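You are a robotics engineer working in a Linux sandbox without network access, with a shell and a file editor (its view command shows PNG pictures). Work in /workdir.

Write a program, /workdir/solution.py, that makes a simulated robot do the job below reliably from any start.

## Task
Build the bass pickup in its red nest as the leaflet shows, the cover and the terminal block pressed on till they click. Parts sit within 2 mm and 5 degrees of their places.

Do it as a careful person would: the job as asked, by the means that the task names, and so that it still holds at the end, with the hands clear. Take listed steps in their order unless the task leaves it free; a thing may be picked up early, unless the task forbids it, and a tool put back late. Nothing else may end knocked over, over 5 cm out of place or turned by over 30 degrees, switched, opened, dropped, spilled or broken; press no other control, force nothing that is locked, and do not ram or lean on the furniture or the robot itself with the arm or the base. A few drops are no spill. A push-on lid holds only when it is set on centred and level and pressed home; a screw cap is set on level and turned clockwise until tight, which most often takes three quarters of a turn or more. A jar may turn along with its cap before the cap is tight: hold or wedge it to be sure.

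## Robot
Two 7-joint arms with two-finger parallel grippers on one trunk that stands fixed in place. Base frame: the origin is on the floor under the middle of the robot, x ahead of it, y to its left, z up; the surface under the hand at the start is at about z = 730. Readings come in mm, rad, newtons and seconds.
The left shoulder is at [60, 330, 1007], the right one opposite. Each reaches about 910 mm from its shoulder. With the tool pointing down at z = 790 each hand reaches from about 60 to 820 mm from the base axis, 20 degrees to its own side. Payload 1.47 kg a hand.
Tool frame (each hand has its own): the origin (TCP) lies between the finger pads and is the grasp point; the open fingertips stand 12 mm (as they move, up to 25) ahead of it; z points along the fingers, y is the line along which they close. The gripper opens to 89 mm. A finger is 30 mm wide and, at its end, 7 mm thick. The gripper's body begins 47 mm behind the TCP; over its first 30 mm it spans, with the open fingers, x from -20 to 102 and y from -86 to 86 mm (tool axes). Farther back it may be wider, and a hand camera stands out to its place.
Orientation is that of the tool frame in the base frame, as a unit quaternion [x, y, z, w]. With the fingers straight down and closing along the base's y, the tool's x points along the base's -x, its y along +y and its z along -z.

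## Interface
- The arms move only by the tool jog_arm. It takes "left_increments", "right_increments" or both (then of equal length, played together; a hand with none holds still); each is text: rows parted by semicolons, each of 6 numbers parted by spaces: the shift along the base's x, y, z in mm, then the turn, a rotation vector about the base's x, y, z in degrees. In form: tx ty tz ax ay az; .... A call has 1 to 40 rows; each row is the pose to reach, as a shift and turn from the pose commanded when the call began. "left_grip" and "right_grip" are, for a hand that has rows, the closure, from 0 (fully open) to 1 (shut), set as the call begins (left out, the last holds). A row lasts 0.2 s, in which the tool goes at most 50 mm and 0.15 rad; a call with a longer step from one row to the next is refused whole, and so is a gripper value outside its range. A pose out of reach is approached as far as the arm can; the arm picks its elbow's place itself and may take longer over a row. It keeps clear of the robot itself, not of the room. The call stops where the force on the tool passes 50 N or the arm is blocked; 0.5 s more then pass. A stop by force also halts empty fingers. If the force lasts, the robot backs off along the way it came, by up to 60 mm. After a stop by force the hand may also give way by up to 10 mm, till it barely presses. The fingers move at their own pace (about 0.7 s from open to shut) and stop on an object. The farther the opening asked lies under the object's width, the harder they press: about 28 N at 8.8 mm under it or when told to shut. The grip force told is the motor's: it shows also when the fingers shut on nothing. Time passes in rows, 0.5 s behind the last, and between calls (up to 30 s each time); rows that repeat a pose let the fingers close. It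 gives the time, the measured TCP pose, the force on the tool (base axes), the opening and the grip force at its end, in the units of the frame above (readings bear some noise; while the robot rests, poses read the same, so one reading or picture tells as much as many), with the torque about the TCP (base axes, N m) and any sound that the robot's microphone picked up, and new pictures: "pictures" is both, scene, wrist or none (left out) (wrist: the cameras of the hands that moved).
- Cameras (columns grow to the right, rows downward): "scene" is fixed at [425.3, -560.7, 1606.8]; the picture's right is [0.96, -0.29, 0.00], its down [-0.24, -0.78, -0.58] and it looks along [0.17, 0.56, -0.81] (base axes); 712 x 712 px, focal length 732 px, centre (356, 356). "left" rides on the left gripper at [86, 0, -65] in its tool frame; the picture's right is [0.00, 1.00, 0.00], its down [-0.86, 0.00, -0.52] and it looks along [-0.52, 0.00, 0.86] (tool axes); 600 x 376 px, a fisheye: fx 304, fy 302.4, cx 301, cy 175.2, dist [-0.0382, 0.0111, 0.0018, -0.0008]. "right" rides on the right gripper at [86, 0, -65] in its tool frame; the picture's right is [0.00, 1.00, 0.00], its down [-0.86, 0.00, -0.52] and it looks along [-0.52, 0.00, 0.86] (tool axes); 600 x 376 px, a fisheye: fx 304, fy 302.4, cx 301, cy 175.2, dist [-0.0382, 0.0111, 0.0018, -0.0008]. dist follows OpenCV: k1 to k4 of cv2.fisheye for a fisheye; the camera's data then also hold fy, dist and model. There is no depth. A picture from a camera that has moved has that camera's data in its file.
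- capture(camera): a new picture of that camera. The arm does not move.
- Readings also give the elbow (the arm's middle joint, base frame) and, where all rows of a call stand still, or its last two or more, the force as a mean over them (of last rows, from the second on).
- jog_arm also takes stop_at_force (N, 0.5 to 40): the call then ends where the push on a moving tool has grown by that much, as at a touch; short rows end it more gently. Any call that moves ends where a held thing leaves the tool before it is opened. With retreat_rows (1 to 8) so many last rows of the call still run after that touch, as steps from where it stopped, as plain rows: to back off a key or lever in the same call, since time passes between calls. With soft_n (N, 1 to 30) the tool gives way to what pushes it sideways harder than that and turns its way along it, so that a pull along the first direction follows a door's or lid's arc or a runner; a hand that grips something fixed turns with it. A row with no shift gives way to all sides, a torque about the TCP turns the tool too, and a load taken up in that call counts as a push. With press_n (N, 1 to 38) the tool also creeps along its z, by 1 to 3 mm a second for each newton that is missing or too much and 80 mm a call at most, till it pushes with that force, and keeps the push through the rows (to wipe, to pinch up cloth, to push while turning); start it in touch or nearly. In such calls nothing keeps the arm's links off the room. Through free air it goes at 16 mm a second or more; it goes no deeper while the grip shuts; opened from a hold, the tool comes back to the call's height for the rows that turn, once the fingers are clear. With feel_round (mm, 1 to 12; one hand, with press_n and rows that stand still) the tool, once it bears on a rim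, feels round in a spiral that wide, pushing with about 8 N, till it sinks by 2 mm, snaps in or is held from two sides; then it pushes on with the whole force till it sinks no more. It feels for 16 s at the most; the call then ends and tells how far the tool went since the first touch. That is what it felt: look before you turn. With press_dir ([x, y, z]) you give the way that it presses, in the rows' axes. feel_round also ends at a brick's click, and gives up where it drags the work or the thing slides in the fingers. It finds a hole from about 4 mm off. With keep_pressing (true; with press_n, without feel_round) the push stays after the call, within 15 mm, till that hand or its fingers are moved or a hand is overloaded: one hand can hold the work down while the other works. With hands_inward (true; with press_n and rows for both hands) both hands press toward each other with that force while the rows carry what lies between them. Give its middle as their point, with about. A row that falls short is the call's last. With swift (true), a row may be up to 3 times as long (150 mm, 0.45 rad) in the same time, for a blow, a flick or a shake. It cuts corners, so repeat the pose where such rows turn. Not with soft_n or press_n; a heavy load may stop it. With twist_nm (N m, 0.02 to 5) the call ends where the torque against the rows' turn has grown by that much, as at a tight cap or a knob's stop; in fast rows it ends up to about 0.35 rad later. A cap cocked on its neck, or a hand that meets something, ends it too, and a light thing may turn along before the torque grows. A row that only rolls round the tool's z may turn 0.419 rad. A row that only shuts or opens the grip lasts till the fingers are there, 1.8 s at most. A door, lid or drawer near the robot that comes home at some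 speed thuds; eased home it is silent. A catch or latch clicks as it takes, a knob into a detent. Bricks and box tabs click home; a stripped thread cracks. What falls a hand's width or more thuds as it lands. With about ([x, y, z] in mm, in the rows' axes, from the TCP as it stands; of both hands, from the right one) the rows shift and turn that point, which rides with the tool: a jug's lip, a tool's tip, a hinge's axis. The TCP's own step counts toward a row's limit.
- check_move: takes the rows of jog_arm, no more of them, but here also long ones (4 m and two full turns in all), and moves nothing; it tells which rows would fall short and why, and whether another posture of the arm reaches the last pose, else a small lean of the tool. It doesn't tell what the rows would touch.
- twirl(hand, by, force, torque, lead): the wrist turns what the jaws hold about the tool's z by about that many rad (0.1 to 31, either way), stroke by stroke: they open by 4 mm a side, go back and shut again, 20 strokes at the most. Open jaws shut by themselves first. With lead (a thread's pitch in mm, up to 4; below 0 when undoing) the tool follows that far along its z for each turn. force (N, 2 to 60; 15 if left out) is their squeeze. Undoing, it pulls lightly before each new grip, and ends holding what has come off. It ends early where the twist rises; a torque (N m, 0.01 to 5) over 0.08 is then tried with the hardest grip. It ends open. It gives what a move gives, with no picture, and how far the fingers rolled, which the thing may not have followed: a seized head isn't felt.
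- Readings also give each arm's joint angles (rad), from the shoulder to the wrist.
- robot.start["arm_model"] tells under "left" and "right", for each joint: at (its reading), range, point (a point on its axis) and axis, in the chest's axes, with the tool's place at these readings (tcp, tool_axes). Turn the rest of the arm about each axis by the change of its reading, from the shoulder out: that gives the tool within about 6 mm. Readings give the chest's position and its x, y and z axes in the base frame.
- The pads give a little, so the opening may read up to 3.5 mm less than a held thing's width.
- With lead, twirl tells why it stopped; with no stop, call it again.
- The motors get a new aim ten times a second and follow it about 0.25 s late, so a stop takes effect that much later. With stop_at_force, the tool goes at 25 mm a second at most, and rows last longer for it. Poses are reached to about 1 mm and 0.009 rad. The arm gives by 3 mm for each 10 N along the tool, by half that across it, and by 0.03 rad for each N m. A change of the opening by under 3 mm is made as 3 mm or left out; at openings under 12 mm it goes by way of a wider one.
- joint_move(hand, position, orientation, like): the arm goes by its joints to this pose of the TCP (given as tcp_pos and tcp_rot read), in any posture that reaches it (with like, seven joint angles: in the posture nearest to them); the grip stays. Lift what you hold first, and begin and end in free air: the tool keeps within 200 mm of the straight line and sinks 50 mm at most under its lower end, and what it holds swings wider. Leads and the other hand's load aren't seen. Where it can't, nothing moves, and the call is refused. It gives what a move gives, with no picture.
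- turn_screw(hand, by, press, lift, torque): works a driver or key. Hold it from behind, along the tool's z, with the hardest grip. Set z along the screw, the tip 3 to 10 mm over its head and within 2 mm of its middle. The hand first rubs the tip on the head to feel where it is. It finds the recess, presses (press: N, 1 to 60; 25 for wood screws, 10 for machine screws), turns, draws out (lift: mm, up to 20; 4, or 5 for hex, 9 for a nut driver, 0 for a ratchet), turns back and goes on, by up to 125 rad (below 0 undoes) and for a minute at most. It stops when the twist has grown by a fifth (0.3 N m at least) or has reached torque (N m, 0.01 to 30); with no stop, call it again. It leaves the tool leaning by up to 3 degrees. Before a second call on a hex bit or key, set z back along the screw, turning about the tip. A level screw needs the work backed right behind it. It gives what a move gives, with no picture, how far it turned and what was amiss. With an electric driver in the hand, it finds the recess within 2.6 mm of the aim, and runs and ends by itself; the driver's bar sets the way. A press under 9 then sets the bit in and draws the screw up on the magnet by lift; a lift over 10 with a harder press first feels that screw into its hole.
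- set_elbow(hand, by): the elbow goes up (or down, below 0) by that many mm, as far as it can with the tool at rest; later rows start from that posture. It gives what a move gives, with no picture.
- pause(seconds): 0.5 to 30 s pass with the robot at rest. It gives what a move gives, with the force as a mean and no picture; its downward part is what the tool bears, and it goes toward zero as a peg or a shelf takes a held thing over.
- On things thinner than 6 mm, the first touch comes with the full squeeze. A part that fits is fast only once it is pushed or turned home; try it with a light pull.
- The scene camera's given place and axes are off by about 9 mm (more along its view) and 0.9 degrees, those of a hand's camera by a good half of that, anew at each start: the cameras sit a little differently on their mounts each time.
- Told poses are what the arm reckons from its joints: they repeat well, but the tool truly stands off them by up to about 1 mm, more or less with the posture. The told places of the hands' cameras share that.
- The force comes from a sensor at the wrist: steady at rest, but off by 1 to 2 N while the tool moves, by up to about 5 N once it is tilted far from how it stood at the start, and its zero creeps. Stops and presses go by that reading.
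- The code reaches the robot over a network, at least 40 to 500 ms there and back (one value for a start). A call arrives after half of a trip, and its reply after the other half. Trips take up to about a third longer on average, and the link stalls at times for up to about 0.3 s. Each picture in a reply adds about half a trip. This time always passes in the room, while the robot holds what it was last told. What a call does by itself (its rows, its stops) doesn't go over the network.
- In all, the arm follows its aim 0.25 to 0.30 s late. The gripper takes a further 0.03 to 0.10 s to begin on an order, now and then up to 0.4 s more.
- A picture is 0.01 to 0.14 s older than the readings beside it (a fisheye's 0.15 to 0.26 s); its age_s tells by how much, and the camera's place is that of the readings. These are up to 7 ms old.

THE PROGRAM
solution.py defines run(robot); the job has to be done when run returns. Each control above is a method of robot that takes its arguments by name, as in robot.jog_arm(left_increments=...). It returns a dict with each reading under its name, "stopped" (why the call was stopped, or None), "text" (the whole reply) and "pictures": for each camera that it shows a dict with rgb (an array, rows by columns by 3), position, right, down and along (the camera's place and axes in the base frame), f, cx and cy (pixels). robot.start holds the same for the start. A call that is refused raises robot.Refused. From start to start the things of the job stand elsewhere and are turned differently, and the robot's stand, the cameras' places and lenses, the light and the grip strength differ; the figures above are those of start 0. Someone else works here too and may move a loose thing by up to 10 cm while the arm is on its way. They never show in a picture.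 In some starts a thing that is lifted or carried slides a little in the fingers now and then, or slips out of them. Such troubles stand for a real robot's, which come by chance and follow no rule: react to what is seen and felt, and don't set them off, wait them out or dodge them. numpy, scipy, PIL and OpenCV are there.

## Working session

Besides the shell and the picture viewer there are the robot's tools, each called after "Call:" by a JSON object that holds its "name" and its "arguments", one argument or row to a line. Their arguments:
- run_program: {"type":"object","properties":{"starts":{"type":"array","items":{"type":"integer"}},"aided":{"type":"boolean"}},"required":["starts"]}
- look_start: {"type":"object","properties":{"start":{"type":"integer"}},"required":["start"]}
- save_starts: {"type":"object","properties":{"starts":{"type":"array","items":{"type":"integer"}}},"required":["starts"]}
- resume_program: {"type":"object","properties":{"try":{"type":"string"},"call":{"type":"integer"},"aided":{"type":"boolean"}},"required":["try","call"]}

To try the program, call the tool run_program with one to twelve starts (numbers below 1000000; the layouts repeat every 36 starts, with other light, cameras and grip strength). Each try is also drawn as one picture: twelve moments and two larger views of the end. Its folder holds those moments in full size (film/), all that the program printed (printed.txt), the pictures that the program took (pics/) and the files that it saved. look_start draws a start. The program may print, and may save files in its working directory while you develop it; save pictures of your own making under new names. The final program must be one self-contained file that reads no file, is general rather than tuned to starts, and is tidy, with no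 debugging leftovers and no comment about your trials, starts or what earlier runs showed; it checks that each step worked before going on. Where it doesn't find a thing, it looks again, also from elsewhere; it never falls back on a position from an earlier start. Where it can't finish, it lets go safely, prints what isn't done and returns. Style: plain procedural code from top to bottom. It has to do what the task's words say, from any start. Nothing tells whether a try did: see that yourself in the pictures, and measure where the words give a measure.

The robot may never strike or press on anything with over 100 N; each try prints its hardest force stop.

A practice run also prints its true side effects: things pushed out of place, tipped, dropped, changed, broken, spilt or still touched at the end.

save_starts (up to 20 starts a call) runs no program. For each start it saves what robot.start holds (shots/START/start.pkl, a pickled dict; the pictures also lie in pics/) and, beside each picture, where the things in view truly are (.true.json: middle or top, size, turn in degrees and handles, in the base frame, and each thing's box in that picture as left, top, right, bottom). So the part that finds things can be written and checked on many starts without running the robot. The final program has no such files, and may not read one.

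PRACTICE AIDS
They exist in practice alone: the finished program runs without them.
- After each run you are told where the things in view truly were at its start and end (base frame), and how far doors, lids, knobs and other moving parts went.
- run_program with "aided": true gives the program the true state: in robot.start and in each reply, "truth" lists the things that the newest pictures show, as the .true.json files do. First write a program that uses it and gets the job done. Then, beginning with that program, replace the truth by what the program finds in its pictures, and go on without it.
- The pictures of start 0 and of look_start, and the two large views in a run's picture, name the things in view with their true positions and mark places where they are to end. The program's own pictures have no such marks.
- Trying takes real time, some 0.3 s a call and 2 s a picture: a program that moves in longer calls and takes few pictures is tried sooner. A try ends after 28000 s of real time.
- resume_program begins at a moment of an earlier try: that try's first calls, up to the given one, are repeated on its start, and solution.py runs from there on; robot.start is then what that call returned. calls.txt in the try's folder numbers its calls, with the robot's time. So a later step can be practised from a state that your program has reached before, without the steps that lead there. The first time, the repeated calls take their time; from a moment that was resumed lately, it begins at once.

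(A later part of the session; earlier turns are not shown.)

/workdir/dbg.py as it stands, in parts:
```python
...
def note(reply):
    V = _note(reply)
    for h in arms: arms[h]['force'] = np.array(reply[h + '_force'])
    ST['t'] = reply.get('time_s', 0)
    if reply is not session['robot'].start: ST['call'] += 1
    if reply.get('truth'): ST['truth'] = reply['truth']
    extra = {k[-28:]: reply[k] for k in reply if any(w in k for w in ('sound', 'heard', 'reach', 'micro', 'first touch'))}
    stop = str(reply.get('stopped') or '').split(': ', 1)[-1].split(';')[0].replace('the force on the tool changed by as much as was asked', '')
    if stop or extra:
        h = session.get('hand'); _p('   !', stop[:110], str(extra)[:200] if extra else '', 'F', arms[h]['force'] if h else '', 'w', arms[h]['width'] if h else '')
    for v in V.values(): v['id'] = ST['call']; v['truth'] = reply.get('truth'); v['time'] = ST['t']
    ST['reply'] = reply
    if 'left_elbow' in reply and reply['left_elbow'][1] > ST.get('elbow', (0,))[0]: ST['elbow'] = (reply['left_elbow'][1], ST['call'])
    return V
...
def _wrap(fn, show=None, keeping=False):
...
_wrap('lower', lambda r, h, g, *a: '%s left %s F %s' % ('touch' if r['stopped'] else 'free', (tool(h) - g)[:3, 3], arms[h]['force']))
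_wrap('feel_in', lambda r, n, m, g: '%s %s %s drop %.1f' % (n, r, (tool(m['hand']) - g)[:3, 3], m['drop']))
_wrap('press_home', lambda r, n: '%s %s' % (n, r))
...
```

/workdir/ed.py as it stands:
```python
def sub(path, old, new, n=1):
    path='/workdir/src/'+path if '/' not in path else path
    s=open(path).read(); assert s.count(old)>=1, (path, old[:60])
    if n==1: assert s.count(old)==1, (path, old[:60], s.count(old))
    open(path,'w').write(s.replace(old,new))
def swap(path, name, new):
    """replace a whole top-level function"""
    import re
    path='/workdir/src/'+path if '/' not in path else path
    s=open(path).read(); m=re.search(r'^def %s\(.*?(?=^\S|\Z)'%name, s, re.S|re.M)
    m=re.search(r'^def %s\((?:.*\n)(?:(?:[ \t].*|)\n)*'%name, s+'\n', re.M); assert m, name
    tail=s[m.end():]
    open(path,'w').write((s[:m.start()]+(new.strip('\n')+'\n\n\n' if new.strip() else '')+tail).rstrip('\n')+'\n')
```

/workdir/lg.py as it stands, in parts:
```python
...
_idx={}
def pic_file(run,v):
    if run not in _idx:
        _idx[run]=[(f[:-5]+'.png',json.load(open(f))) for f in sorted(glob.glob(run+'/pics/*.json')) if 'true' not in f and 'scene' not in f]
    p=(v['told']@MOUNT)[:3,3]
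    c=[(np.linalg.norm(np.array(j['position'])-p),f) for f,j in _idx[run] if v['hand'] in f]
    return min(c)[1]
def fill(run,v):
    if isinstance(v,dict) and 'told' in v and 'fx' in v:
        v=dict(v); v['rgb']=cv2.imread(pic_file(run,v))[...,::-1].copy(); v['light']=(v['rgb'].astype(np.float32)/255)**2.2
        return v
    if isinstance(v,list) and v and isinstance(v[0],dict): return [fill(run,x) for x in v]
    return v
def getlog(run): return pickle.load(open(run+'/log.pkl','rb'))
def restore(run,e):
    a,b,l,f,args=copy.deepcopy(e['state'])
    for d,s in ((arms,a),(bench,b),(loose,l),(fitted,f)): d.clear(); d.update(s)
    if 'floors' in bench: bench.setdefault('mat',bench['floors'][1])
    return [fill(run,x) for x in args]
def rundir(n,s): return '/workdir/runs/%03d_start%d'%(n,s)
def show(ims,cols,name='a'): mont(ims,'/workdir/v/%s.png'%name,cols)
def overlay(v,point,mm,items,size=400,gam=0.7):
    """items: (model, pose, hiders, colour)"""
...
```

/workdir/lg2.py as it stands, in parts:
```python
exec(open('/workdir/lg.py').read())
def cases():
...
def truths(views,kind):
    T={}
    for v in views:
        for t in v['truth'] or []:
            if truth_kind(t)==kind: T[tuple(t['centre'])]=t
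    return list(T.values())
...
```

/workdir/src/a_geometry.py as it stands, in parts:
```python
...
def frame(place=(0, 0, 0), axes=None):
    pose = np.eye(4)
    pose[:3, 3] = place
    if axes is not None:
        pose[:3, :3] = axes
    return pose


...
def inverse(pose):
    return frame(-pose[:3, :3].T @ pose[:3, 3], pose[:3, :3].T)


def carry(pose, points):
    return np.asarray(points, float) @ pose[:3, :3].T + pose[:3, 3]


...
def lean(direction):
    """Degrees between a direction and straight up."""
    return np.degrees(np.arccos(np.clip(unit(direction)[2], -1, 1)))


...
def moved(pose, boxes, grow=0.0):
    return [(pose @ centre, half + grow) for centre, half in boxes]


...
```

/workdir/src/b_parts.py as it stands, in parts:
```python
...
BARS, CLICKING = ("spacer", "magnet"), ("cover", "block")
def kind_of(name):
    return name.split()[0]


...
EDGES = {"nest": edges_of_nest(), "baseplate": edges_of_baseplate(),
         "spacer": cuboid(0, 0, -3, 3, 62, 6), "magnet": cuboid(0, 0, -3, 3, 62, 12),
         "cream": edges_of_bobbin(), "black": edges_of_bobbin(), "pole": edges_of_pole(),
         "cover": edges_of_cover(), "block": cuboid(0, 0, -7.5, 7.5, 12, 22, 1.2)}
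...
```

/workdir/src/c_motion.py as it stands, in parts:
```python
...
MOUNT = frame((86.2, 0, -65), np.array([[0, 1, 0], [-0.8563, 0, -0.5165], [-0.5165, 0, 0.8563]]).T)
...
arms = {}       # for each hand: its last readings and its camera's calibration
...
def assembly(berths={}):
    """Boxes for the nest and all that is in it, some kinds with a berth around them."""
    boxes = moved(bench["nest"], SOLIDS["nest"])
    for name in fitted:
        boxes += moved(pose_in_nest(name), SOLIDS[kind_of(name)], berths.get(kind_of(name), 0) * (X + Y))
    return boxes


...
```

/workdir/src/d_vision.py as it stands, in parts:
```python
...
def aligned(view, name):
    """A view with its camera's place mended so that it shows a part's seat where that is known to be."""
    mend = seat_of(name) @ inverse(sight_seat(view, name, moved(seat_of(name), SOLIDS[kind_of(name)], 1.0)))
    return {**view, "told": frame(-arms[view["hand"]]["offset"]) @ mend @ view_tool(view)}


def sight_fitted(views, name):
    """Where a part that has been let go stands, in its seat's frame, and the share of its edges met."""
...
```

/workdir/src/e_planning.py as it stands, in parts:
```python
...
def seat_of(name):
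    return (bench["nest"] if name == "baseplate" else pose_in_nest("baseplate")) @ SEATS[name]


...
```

```bash
cd /workdir && python3 summ.py runs/020_* | sed 's/T([^)]*)/T/g; s/ x / /g' | cut -c1-1000
```

```text
== runs/020_start230
94 baseplate :  MAP v-0.0 T h.52 h.52 h.52 v1.4 feel[-0.1,-0.5,0.4]? in(0.0,-0.7,0.1/0.0) fit(0.3,-0.1,0.3;-0.1,-0.7).57
235 spacer 1 :  v0.5 T search_near spacer True [617.75 365.31 7 v0.4 T search_near spacer True [615.5  365.57 7 noplan vT4.0 search_near spacer True [608.99 365.51 7 vT4.5 T search_near spacer True [608.75 365.41 7 v1.3 T h.71 h.71 h.71 vT5.4 note roll [  0.     0.     0.   -39.16   fit(0.2,0.5,-0.2;30.9,-0.1).90 fit(0.2,-0.4,-0.2;16.8,0.1).78
272 spacer 2 :  v-0.2 T h.53 h.53 h.54 vT5.0 note roll [  0.     0.     0.   -31.04   fit(0.1,-0.6,0.7;-12.2,0.4).65
305 magnet :  v-0.3 T h.63 h.63 h.59 vT3.9 note roll [  0.   0.   0. -14.   0.   0. fit(-0.1,-0.2,-0.3;1.9,-0.1).71
309.4 c117 cpu 20 elbow (613.1, 117) nest [652.23  73.04 762.43]
== runs/020_start233
93 baseplate :  MAP v0.9 T h.53 h.53 h.49 vT4.3 feel[-0.5,0.8,-0.5] in(-0.0,0.7,-0.8/0.0) fit(0.1,-0.2,0.1;-0.1,-0.7).55
410 spacer 1 False :  v0.1 T h.58 h.58 h.57 vT4.7 note along [6.62 0.   0.   0.   0.   0.  fit(7.4,0.1,1.0;-6.1,-2.5).67 fit(7.3,-0.1,1.2;-6.4,-2.5).62 check spacer 1 NOT SEATED v-0.2 T h.69 h.69 h.68 vT5.2 note roll [  0.     0.     0.   -35.37   fit(0.5,-0.3,0.4;35.9,0.2).75 fit(0.9,-0.8,1.3;37.5,0.2).58 check spacer 1 NOT SEATED v0.1 T search_near spacer True [722.85  83.16 7 v-0.2 T search_near spacer True [723.98  83.24 7 noplan vT4.2 search_near spacer True [723.19  86.54 7 xMOVED v-0.3 T search_near spacer True [722.41  82.42 7 v-0.1 T search_near spacer True [722.96  82.51 7 noplan vT3.6 search_near spacer True [722.42  91.19 7 xMOVED v0.5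 T search_near spacer True [723.12  84.36 7 v-0.7 T search_near spacer True [723.21  83.68 7
415.2 c143 cpu 27 elbow (574.7, 143) nest [702.66  73.41 762.15]
== runs/020_start237
116 baseplate :  MAP v0.2 T h.48 h.48 h.47 vT1.4 feel[0.1,2.1,1.7]? feel[0.8,-2.5,-0.8]? in(1.0,-0.8,0.4/0.0) fit(-0.5,0.5,0.1;-0.3,0.5).58
348 spacer 1 False :  v-0.3 T h.62(-1.6,-0.0,0.1) h.62(-1.6,-0.0,0.1) h.69(-1.7,-0.2,0.2) vT2.9 note along [-4.27  0.    0.    0.    0.  fit(-2.5,-0.1,0.8;-7.4,2.0).69 fit(-2.4,-0.3,1.0;-7.7,2.4).62 check spacer 1 NOT SEATED v-0.2 T h.63 h.63 h.61 vT5.5 note roll [ 0.    0.    0.   28.94  0.   fit(-0.1,-0.0,-0.2;36.9,-0.0).73 fit(-0.4,0.0,1.4;58.4,0.2).60 check spacer 1 NOT SEATED noplan v0.1 T h.63 vT3.6 set_down spacer True v-0.2 T h.62 vT4.3 set_down spacer True v0.3 T h.61 vT4.1 set_down spacer True v0.3 T h.47 vT3.3 set_down spacer True v0.3 T h.65(-1.5,0.1,-0.1) vT3.8 set_down spacer True v0.1 T h.49 vT3.7 set_down spacer True v-0.1 T h.69 vT3.5 set_down spacer True v-0.0 T h.48 vT4.1 set_down spacer True
352.2 c165 cpu 21 elbow (579.0, 16) nest [650.74 -25.78 760.09]
== runs/020_start243
104 baseplate :  MAP v-0.5 T h.51 h.51 h.52 vT1.8 feel[-0.2,0.4,-0.1]? in(0.1,-0.0,-0.1/0.0) fit(0.7,0.5,0.4;-0.0,-0.7).54
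347 spacer 1 False :  v-0.2 T h.56 h.56 h.62 vT3.3 note side [ 0.   -1.63  0.    0.    0.   fit(0.7,0.1,0.6;32.0,0.1).73 fit(0.5,0.6,0.3;38.8,0.1).66 check spacer 1 NOT SEATED v-0.1 T search_near spacer True [674.56 -16.03 7 v0.0 T search_near spacer True [672.49 -15.58 7 noplan vT5.6 search_near spacer True [672.88 -15.85 7 v0.6 T search_near spacer True [673.19 -15.97 7 noplan v-0.1 T h.59 vT3.8 set_down spacer True v-0.5 T h.45 vT3.3 set_down spacer True v-0.1 T h.48 vT3.8 set_down spacer True v0.1 T h.58 vT3.9 set_down spacer True v0.5 T h.58(-1.9,0.1,-0.1) vT3.8 set_down spacer True
350.8 c147 cpu 23 elbow (591.1, 47) nest [652.88 -25.66 761.23]
```

```bash
cd /workdir && grep -h "take\|judge\|examine\|plan" runs/020_start230/log.txt | sed -n 3,22p | cut -c1-150; echo; grep -h "take\|judge\|plan " runs/020_start233/log.txt | sed -n 4,16p | cut -c1-150
```

```text
  97.8 c29 examine spacer #29 [617.74 368.36 743.43] d[-1.32  0.94  0.  ] lean 0
 105.8 c35 take spacer left tilt 7 cost 2.8 drop 0.0 open 16 seat True w 15.6 FAILED
 117.2 c38 judge spacer [617.75 365.31 751.43   0.     0.    89.93] 1.14
 121.5 c39 examine spacer #39 [616.97 365.23 751.43] d[-0.78 -0.07  0.  ] lean 0
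 129.7 c45 take spacer left tilt -0 cost 0.3 drop 0.0 open 16 seat True w 16.0 FAILED
 145.8 c48 judge spacer [615.5  365.57 751.43   0.     0.    89.95] 1.13
 150.0 c49 examine spacer #49 [615.5  365.63 751.43] d[-0.01  0.06  0.  ] lean 0
 150.0 c49 plan_drag spacer at [615.5  365.63 751.43   0.     0.    89.57]: ('left', array([ 615.5 ,  365.63,  779.09, -155.88,   90.  ,    0.  ]), ar
 171.4 c56 judge spacer [608.99 365.51 741.88   0.1    0.    90.01] 1.16
 175.7 c57 examine spacer #57 [608.94 365.71 741.88] d[-0.04  0.19  0.  ] lean 0
 181.1 c61 take spacer left tilt -7 cost 3.6 drop 0.0 open 16 seat True w 16.0 FAILED
 197.2 c64 judge spacer [608.75 365.41 741.95  -2.79  -2.39  89.9 ] 1.36
 201.9 c65 examine spacer #65 [609.33 365.43 741.99] d[0.58 0.02 0.03] lean 3
 209.1 c70 take spacer left tilt 14 cost 4.0 drop 0.0 open 16 seat True w 6.5 
 239.2 c83 examine spacer #83 [657.26 365.35 751.43] d[-0.38  0.61  0.  ] lean 0
 246.0 c88 take spacer left tilt -0 cost 0.4 drop 0.0 open 16 seat True w 5.6 
 274.6 c100 examine magnet #100 [627.35 264.94 751.43] d[ 1.03 -0.05  0.  ] lean 0
 281.4 c105 take magnet left tilt -0 cost 0.3 drop 0.0 open 22 seat True w 12.1 

 189.0 c71 take spacer left tilt 7 cost 2.0 drop 0.0 open 16 seat True w 16.1 FAILED
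 202.5 c74 judge spacer [722.85  83.16 770.02  25.46  25.7   87.07] 1.13
 216.1 c81 take spacer left tilt 0 cost 2.2 drop 0.0 open 16 seat True w 16.1 FAILED
 233.2 c84 judge spacer [723.98  83.24 768.27   9.26   9.58  89.48] 1.10
 264.6 c92 judge spacer [723.19  86.54 769.59  21.34  21.6   87.95] 1.05
 279.2 c100 take spacer left tilt 0 cost 4.3 drop 0.0 open 16 seat True w 16.1 FAILED
 293.0 c103 judge spacer [722.41  82.42 769.71  24.52  25.31  87.44] 1.13
 306.8 c110 take spacer left tilt -7 cost 3.9 drop 0.0 open 16 seat True w 16.1 FAILED
 324.2 c113 judge spacer [722.96  82.51 769.82  16.15  15.86  88.78] 0.95
 351.2 c121 judge spacer [722.42  91.19 769.59  23.93  23.66  87.86] 0.97
 366.4 c129 take spacer left tilt 0 cost 5.7 drop 0.0 open 16 seat True w 16.1 FAILED
 383.6 c132 judge spacer [723.12  84.36 769.86  25.87  26.13  87.28] 1.25
 396.6 c139 take spacer left tilt 14 cost 4.8 drop 0.0 open 16 seat True w 16.1 FAILED
```

```bash
cd /workdir && cat > t53.py <<'EOF'
exec(open('/workdir/lg2.py').read())
import sys
def flank_cases(runs=(20,)):
    for d in sorted(sum((glob.glob('/workdir/runs/%03d_*'%r) for r in runs),[])):
        L=getlog(d)
        for i,e in enumerate(L):
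            if e['fn']=='flanks':
                f=next(x for x in L[i:] if x['fn']=='sight_fitted')
                views,name=restore(d,f); yield d,name,[views[0]]+fill(d,e['views'])
def true_offset(V,name):
    k=kind_of(name); S=seat_of(name); T=truths(V[-1:],k)
    t=min(T,key=lambda t:np.linalg.norm(S[:3,3]-t['centre'])); return carry(inverse(S),t['centre']),t
def bank(P): return np.degrees(np.arctan2(P[2,1],P[2,2]))
#main
ims=[]
for d,name,V in flank_cases():
    k=kind_of(name); off,t=true_offset(V,name); R=[sight_fitted(W,name) for W in (V[:2],V[1:],V)]
    print(d[-3:],V[0]['id'],k,off.round(1),t['tilt'],' | '.join('%s b%.0f %.2f'%(P[:3,3].round(1),bank(P),s) for P,s in R))
    if len(ims)<15:
        for v in V:
            v=aligned(v,name); P=seat_of(name)@R[2][0]
            ims.append(overlay(v,P[:3,3],38,[(EDGES[k][::2],P,moved(frame(),assembly(),-0.4),(0,255,255))],500)[60:440])
show(ims[:12],3)
EOF
python3 t53.py
```

```text
230 79 spacer [-1.2 -0.3  0.9] 118 [ 0.2  0.5 -0.3] b31 0.90 | [ 0.1 -0.3  0.1] b18 0.81 | [ 0.1 -0.4 -0.2] b18 0.80
230 97 spacer [-1.4  0.1 -0.1] 0 [ 0.1 -0.6  0.7] b-12 0.65 | [-0.1  0.4 -0.4] b8 0.67 | [-0.2 -0.1 -0.5] b-13 0.73
230 114 magnet [-1.3 -0.1 -0.1] 0 [-0.1 -0.2 -0.3] b2 0.71 | [-0.  -0.   0.1] b-0 0.79 | [-0.1  0.   0.1] b-0 0.70
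233 43 spacer [ 6.4 -0.6  2.2] 3 [7.4 0.1 1. ] b-6 0.67 | [0.8 0.3 0.4] b-7 0.64 | [0.8 0.2 0.5] b-6 0.57
233 61 spacer [ 0.4 -0.6  1.2] 48 [ 0.8 -0.5  0.7] b36 0.55 | [0.7 0.3 0.4] b-7 0.64 | [ 0.8 -0.3  1.8] b57 0.50
237 44 spacer [-1.2  1.6  4.2] 2 [-2.5 -0.1  0.8] b-7 0.69 | [-2.4 -0.2  0.9] b-8 0.69 | [-2.5 -0.2  0.9] b-8 0.61
237 63 spacer [0.8 0.6 3.2] 45 [-0.2 -0.  -0.2] b37 0.73 | [-0.2 -0.4  1.9] b-30 0.67 | [-0.5 -0.3  1.9] b58 0.56
243 43 spacer [ 0.8 -0.5  2.1] 46 [0.7 0.1 0.6] b32 0.73 | [0.3 0.6 0.6] b40 0.65 | [0.4 0.6 0.5] b38 0.66
```

View /workdir/v/a.png

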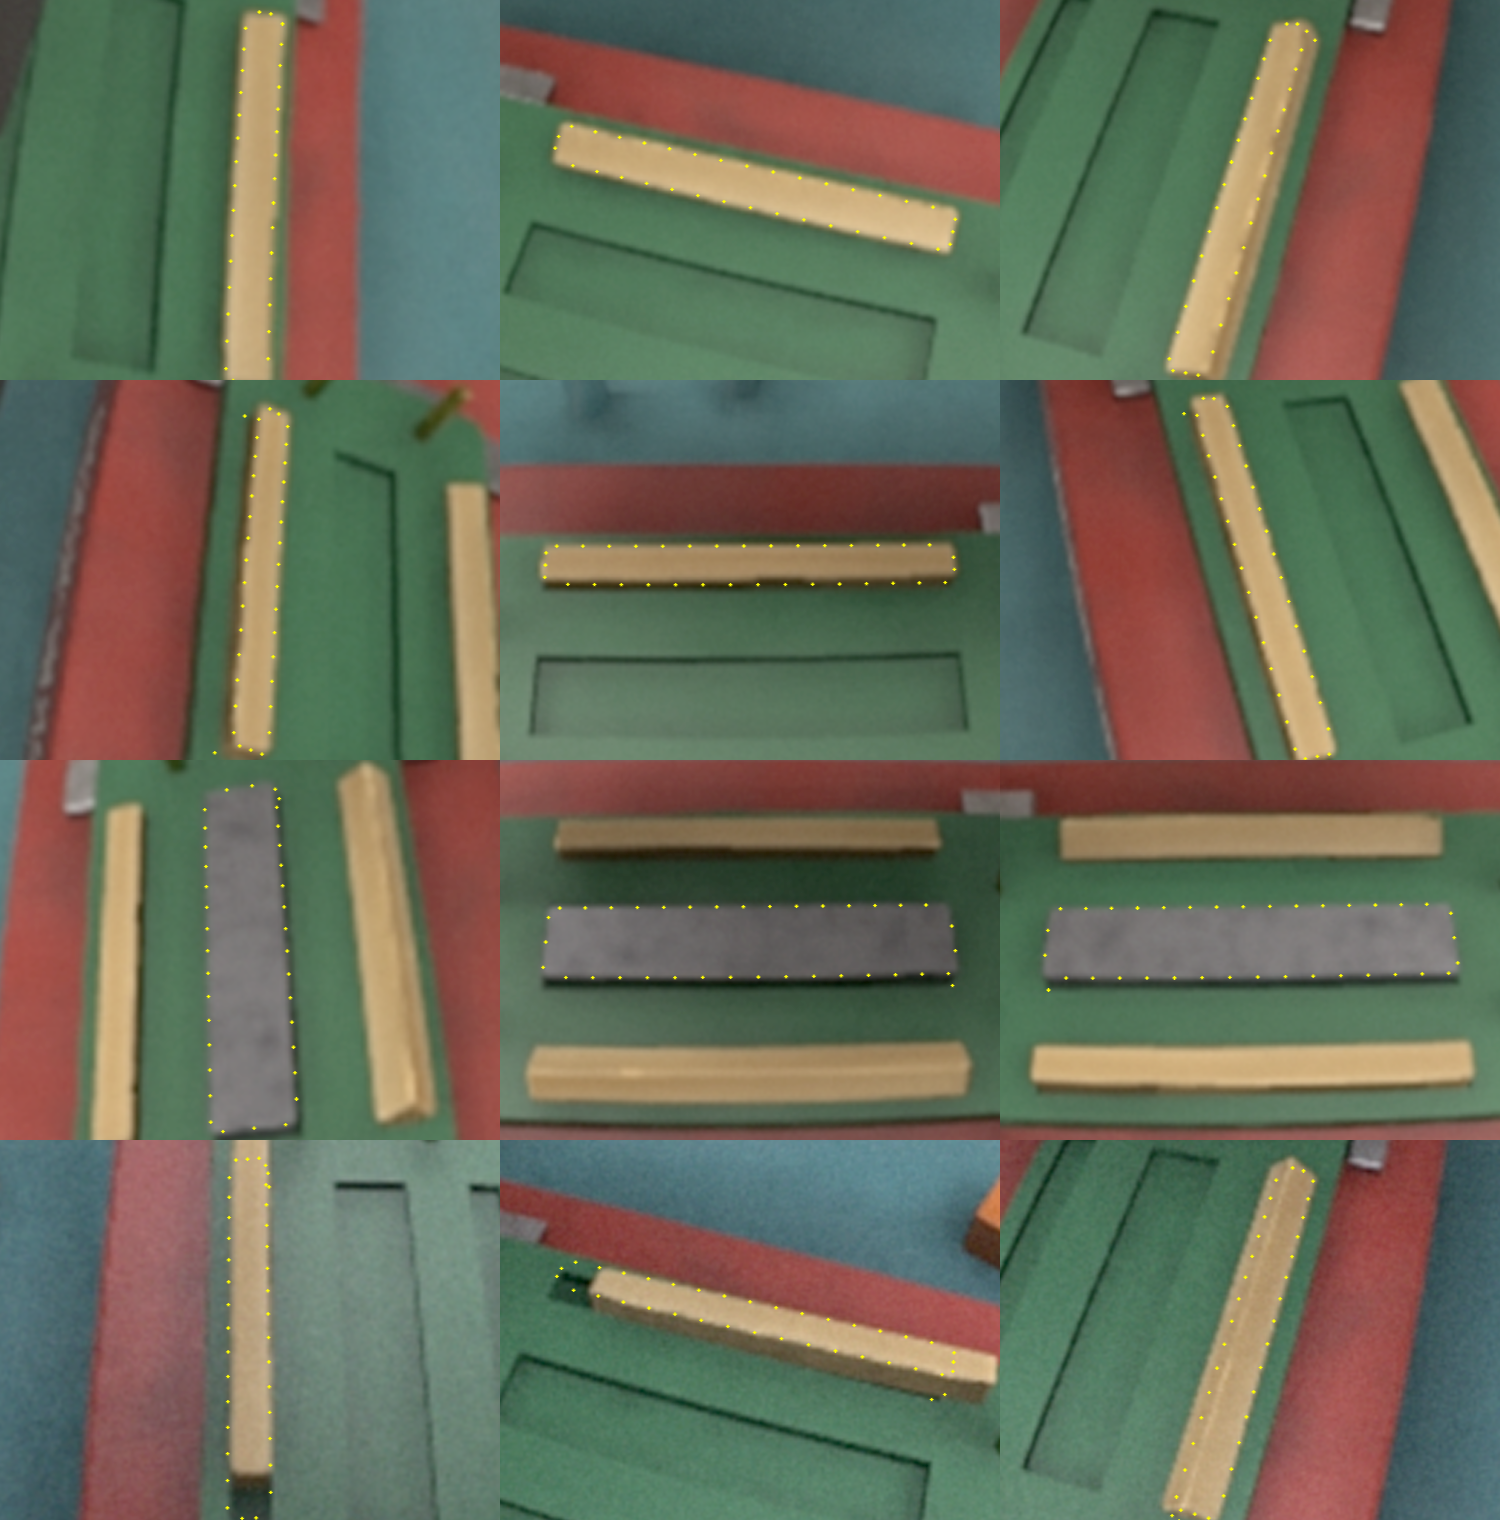

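```bash
cd /workdir && sed -n '/c29 /,/c49 /p' runs/020_start230/log.txt | cut -c1-170; sed -n 30,46p runs/020_start230/calls.txt | cut -c1-220; ls runs/020_start230/pics | sed -n '36,46p' | tr '\n' ' '; cat runs/020_start230/pics/$(ls runs/020_start230/pics | grep json | grep -v true | sed -n 15p) | tr -d ' \n' | cut -c1-500
```

```text
  97.8 c29 examine spacer #29 [617.74 368.36 743.43] d[-1.32  0.94  0.  ] lean 0
 102.2 c32 lower free left [0.19 0.66 0.52] F [0.2 0.1 0.3]
 105.8 c35 take spacer left tilt 7 cost 2.8 drop 0.0 open 16 seat True w 15.6 FAILED
 117.2 c38 judge spacer [617.75 365.31 751.43   0.     0.    89.93] 1.14
 117.2 c38 search_near spacer True [617.75 365.31 751.43   0.     0.    89.93]
 121.5 c39 examine spacer #39 [616.97 365.23 751.43] d[-0.78 -0.07  0.  ] lean 0
 125.9 c42 lower free left [ 0.17 -0.33  0.36] F [0.2 0.3 0.4]
 129.7 c45 take spacer left tilt -0 cost 0.3 drop 0.0 open 16 seat True w 16.0 FAILED
 145.8 c48 judge spacer [615.5  365.57 751.43   0.     0.    89.95] 1.13
 145.8 c48 search_near spacer True [615.5  365.57 751.43   0.     0.    89.95]
 150.0 c49 examine spacer #49 [615.5  365.63 751.43] d[-0.01  0.06  0.  ] lean 0
30 99.0 s jog_arm
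31 99.8 s jog_arm
32 102.2 s jog_arm
33 103.2 s jog_arm
34 104.2 s jog_arm
35 105.8 s jog_arm
36 108.3 s jog_arm
37 111.8 s jog_arm
38 117.2 s jog_arm
39 121.5 s jog_arm
40 122.8 s jog_arm
41 123.6 s jog_arm
42 125.9 s jog_arm
43 127.1 s jog_arm
44 128.1 s jog_arm
45 129.7 s jog_arm
46 132.3 s jog_arm
040_left.png 049_left.json 049_left.png 050_left.json 050_left.png 052_left.json 052_left.png 053_left.json 053_left.png 062_left.json 062_left.png {"position":[652.4,-14.7,861.3],"right":[-1.0,-0.0013,0.0026],"down":[0.0002,0.8546,0.5193],"along":[-0.0028,0.5193,-0.8546],"f":304.0,"cx":301.0,"cy":175.2,"fy":302.4,"dist":[-0.0382,0.0111,0.0018,-0.0008],"model":"fisheye","age_s":0.194}
```

```bash
cd /workdir && python3 - <<'EOF'
from ed import *
sub('/workdir/lg.py',"    c=[(np.linalg.norm(np.array(j['position'])-p),f) for f,j in _idx[run] if v['hand'] in f]","    c=[(np.linalg.norm(np.array(j['position'])-p)+0.3*abs(int(f.split('/')[-1].split('_')[0])-v.get('id',0)-1)*('id' in v),f) for f,j in _idx[run] if v['hand'] in f.split('/')[-1]]")
EOF
cat > t54.py <<'EOF'
exec(open('/workdir/lg2.py').read())
run=rundir(20,230); ims=[]
for e in getlog(run):
    if e['fn']=='examine' and e['state'][4][0]['id'] in(29,39,49,57):
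        v,k,g=restore(run,e); P=e['result']; print(v['id'],pic_file(run,v)[-14:],[(t['centre'],t['tilt']) for t in truths([v],k)])
        ims.append(overlay(v,P[:3,3],60,[(EDGES[k][::2],P,[],(0,255,255))],380))
    if e['fn']=='take' and e['call'] in (35,45):
        k,p,m=restore(run,e); print(m['take'].round(1)[:3], m['width'], arms['left']['offset'],(inverse(MOUNT)@arms['left']['mount'])[:3,3])
show(ims,4)
EOF
python3 t54.py; grep calibrate runs/020_start230/log.txt; grep map_parts runs/020_start230/log.txt | cut -c1-300
```

```text
29 s/040_left.png [([617.0, 365.0, 751.0], 0), ([657.0, 365.0, 751.0], 0)]
[[ -0.   -1.   -0.  617.7]
 [ -1.    0.   -0.1 357.6]
 [  0.1   0.   -1.  770.3]] 6.0 [0.14 0.8  0.07] [ 0.81 -1.21 -7.62]
39 s/053_left.png [([617.0, 365.0, 751.0], 0), ([657.0, 365.0, 751.0], 0)]
[[  0.    1.   -0.  617. ]
 [  1.   -0.   -0.  365.2]
 [ -0.    0.   -1.  776.7]] 6.0 [0.14 0.8  0.07] [ 0.81 -1.21 -7.62]
49 s/066_left.png [([616.0, 365.0, 751.0], 0), ([657.0, 365.0, 751.0], 0)]
57 s/077_left.png [([609.0, 365.0, 743.0], 90), ([657.0, 365.0, 751.0], 0)]
  34.7 c11 calibrate right [652.38  73.84 762.5    0.     0.   -89.77] 0.71 [ 1.09 -1.9  -1.9   0.26  0.5  -0.  ]
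  47.4 c14 calibrate left [652.09  72.24 762.37  -0.    -0.   -90.07] 0.77 [ 0.81 -1.21 -7.62 -0.72 -0.3   0.41]
  47.4 c14 map_parts baseplate:[489 155 743] block:[744 -80 746]L cream:[809 401 747] cover:[ 603 -297  750] magnet:[626 265 751] spacer:[619 367 743],[658 365 751] black:[505 283 747] pole:[572  82 751],[577  50 751],[ 694 -298  751],[ 523 -258  751],[522  34 751],[ 721 -300  751],[692 182 751],[48
```

View /workdir/v/a.png

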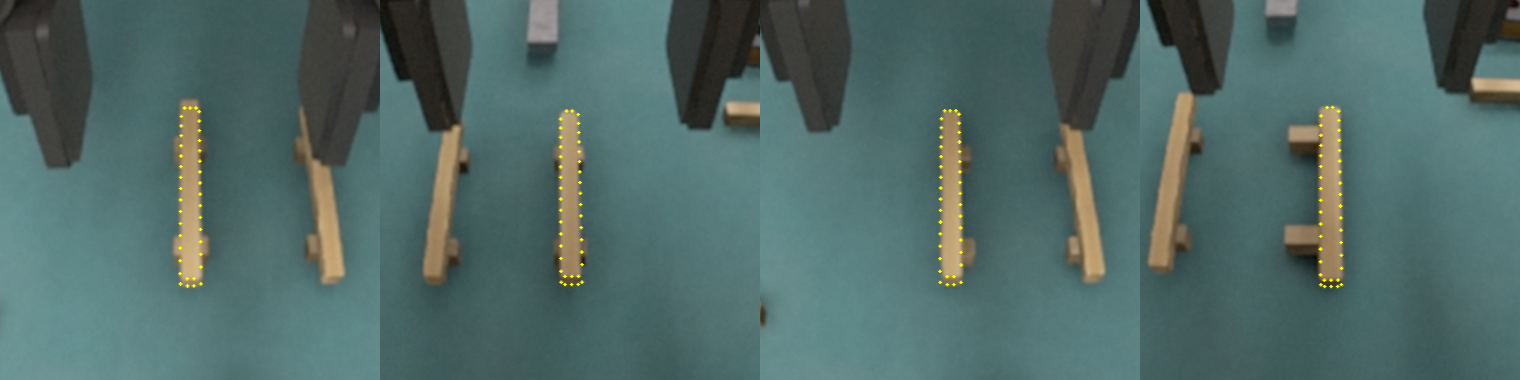

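```bash
cd /workdir && python3 - <<'EOF'
from ed import *
sub('/workdir/lg.py',"+0.3*abs(int(f.split('/')[-1].split('_')[0])-v.get('id',0)-1)*('id' in v),f)",",f)")
sub('/workdir/lg.py',"    return min(c)[1]","    if 'sum' in v:\n        for _,f in sorted(c)[:12]:\n            if int(cv2.imread(f).sum())==v['sum']: return f\n    return min(c)[1]")
sub('/workdir/dbg.py',"v['time'] = ST['t']","v['time'] = ST['t']; v['sum'] = int(v['rgb'].sum())")
sub('/workdir/dbg.py',"_wrap('feel_in',","_wrap('set_opening', lambda r, h, o: 'shut to %.1f' % arms[h]['width'] if o == 0 else '')\n_wrap('feel_in',")
EOF
cat > t55.py <<'EOF'
exec(open('/workdir/lg2.py').read())
for d in sorted(glob.glob('/workdir/runs/01[68]_*')+glob.glob('/workdir/runs/020_*')):
    last=None; row=[]
    for e in getlog(d):
        if e['fn']=='take': last=e
        if e['fn']!='sight_held': continue
        tk,last=last,None
        a=e['state']; v,k,g=a[4][:3]
        if tk is None or k not in BARS: continue
        T=truths([v],k); tl=v['told']; P=tl@g
        if not T or lean(P[:3,2])>3: continue
        t=min(T,key=lambda t:np.linalg.norm(P[:3,3]-t['centre']))
        p0=tk['state'][4][1]
        if p0[2,3]>755: continue
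        row.append('%s%s%+.1f(w%.1f)'%(k[0],v['hand'][0],t['centre'][2]-P[2,3],v['width']))
        nz=a[1]['nest'][2,3]; off=a[0]['left']['offset'][2]
    if row: print(d[14:],'nest z %.1f left off %.1f'%(nz,off),' '.join(row[:8]))
EOF
python3 t55.py; cat x1.py | head -50
```

```text
016_start153 nest z 761.4 left off 0.6 sl+2.2(w5.6) sr+0.3(w5.6) sl+2.1(w5.6) ml+2.6(w12.0)
016_start154 nest z 762.2 left off 1.6 sl+1.6(w5.6) sl+3.5(w5.6) ml+1.9(w12.0)
016_start155 nest z 761.9 left off 0.5 sl+2.4(w5.7) sl+4.5(w5.7) ml+1.4(w12.0)
016_start156 nest z 761.8 left off 0.1 sl+1.2(w5.5) sl+1.0(w5.5) ml+1.6(w12.0)
016_start157 nest z 761.5 left off 0.8 sl+1.7(w5.7) sr+1.4(w5.7) sl+2.4(w5.7) mr+1.2(w12.0)
016_start159 nest z 761.8 left off 0.5 sl+1.9(w5.5) sl+2.2(w5.5) ml+2.5(w12.1)
016_start160 nest z 761.6 left off 0.5 sl+1.4(w5.6) sr+1.7(w5.6) sl+0.6(w5.6) mr+0.4(w12.0)
016_start161 nest z 761.5 left off 0.5 sl+2.2(w5.6) sl+1.8(w5.6) ml+1.9(w12.1)
016_start162 nest z 761.9 left off 0.5 sl+1.6(w5.8) sl+1.6(w5.8) ml+1.9(w11.9)
018_start216 nest z 761.6 left off 1.0 sl+1.3(w5.5) sr+0.7(w6.4) sl+12.0(w5.3) mr+4.0(w12.0)
018_start217 nest z 761.7 left off 0.7 sl+3.9(w6.4)
018_start219 nest z 761.8 left off 0.5 sl+12.2(w5.6) sl+12.4(w5.6)
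018_start222 nest z 760.5 left off -0.5 sl+1.1(w5.9) sl+1.5(w5.7) sl+2.0(w5.7)
020_start230 nest z 762.4 left off 0.1 sl+1.3(w6.5) sl-0.1(w5.6) ml-0.6(w12.1)
020_start233 nest z 762.1 left off 0.0 sl+0.6(w5.5)
020_start237 nest z 760.1 left off 0.7 sl+2.2(w5.6) sl+3.8(w5.6) sl+2.5(w5.6) sl+3.0(w5.6) sl+3.3(w5.6) sl+3.4(w5.6) sl+3.5(w5.6) sl+4.4(w5.6)
020_start243 nest z 761.2 left off 0.1 sl+1.7(w5.6) sl+1.0(w5.6) sl+2.2(w5.6) sl+2.0(w5.6) sl+1.6(w5.6) sl+2.2(w5.6)

def run(robot):
    get_ready(robot)
    survey_bench()
    nest = bench["nest"]; out = []
    for hand in HANDS:
        arms[hand]["offset"] = np.zeros(3)
        base = frame(nest[:3, 3]) @ DOWN
        for z in (40, 90, 160, 240):
            for yaw in (0, 150 * SIDE[hand]):
                pose = raised(base, z) ; pose = frame(pose[:3, 3], (turn(Z, yaw) @ pose)[:3, :3]) @ shift(-20 + z * 0.3)
                if strain(hand, pose) < np.inf:
                    v = travel(hand, pose, FULL_OPEN, look=True)["view"]; out.append({k: v[k] for k in v if k not in ("light", "colours")})
        travel(hand, raised(base, 45), 0)
        lower(hand, raised(base, 10), 2, 25)
        r = jog(hand, [aim(hand)] * 4)
        print(hand, "touch z %.2f" % (tool(hand)[2, 3] - fingertip(0)), r[hand + "_force"])
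        rise(hand, 32)
    pickle.dump(out, open("views.pkl", "wb"))
    pickle.dump(LOG, open('log.pkl', 'wb'))
```

```bash
cd /workdir && for s in 146 151 222; do echo $s; grep -h touch runs/019_start$s/printed.txt; grep -h calibrate runs/019_start$s/log.txt | cut -c12-130; done; for s in 233 237 243; do grep -h calibrate runs/020_start$s/log.txt | cut -c12-130; done; grep -n "def fingertip" -A3 src/c_motion.py; cat t40.py | head -30
```

```text
146
right touch z 761.90 [-0.3, 0.1, 0.5]
left touch z 761.85 [0.4, 0.4, -0.2]
calibrate right [651.02  24.78 762.09  -0.    -0.   -90.07] 0.69 [ 3.35 -3.82 -2.71  0.36  0.23 -0.05]
calibrate left [652.18  21.98 762.42   0.     0.   -89.95] 0.65 [ 3.39 -0.78  2.33  0.15  0.03 -0.15]
151
right touch z 760.80 [0.0, 0.1, 0.1]
left touch z 759.90 [-0.1, 0.2, 0.1]
calibrate right [652.47  72.44 760.41  -0.    -0.   -90.07] 0.70 [-0.04  4.27 -7.25 -1.48 -0.25 -0.48]
calibrate left [653.03  72.43 760.55   0.     0.   -89.81] 0.69 [ 1.07 -6.68  0.9   0.26  0.19  0.41]
222
right touch z 756.13 [0.1, 0.4, 0.2]
left touch z 760.75 [-0.1, 0.3, 0.3]
calibrate right [652.49 -27.31 760.61  -0.    -0.   -90.55] 0.57 [ -0.26  -6.77 -18.2   -0.64  -1.37   0.21]
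calibrate left [652.47 -26.36 760.81   0.     0.   -89.79] 0.69 [ 2.02  2.98  5.82  0.3   0.11 -0.08]
calibrate right [702.74  73.7  762.19   0.     0.   -89.71] 0.72 [ 3.19  2.84 10.51  0.36  0.25  0.36]
calibrate left [702.59  73.11 762.11   0.     0.   -89.97] 0.73 [ 0.56 -0.54  0.49  0.42  0.05  0.15]
calibrate right [651.06 -25.27 760.74   0.     0.   -89.73] 0.71 [-3.24 -3.43 -6.24 -0.34  0.17 -0.11]
calibrate left [650.42 -26.3  759.44   0.     0.   -89.92] 0.68 [ 1.06 -0.64  3.59  0.52  0.   -0.51]
calibrate right [652.3  -26.26 761.28   0.     0.   -89.84] 0.70 [-1.36  1.29 17.02 -0.13  0.47  0.05]
calibrate left [653.45 -25.06 761.17   0.     0.   -89.82] 0.71 [-4.24  2.1  -6.33 -0.24  0.64 -0.42]
50:def fingertip(width):
51-    """How far the fingertips stand ahead of the TCP at an opening."""
52-    return np.sqrt(55 ** 2 - (width / 2 - 9) ** 2) - 29.6
53-
exec(open('/workdir/lg.py').read())
def survey_views(run):
    L=getlog(run); e=[e for e in L if e['fn']=='map_parts'][0]; V=restore(run,e)[0]
    for h in HANDS:
        arms[h]['offset']=np.zeros(3); arms[h]['mount']=MOUNT
        if 'biases' in arms[h]:
            W=[v for v in V if v['hand']==h]; assert len(arms[h]['biases'])==len(W)+1
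            for v,b in zip(W,arms[h]['biases'][1:]): v['told']=frame(-b)@v['told']
    return V
if __name__=='__main__':
  for d in sorted(glob.glob('runs/01[3678]_*'))+['runs/015_start158','runs/015_start163']:
    V=survey_views(d); rough=rough_nest(V[:6]); o=d[-3:]; t0=time.time()
    for h in HANDS:
        W=[v for v in V if v['hand']==h]; n,s=calibrate(h,W,rough); m=inverse(MOUNT)@arms[h]['mount']
        o+=' | %s %.2f %.2f d%s'%(n[:3,3].round(1),heading(n[:3,0]),s,(m[:3,3]-rough_mount(W)).round(1))
    print(o.replace('  ',' '),flush=True)
  print(time.time()-t0)
```

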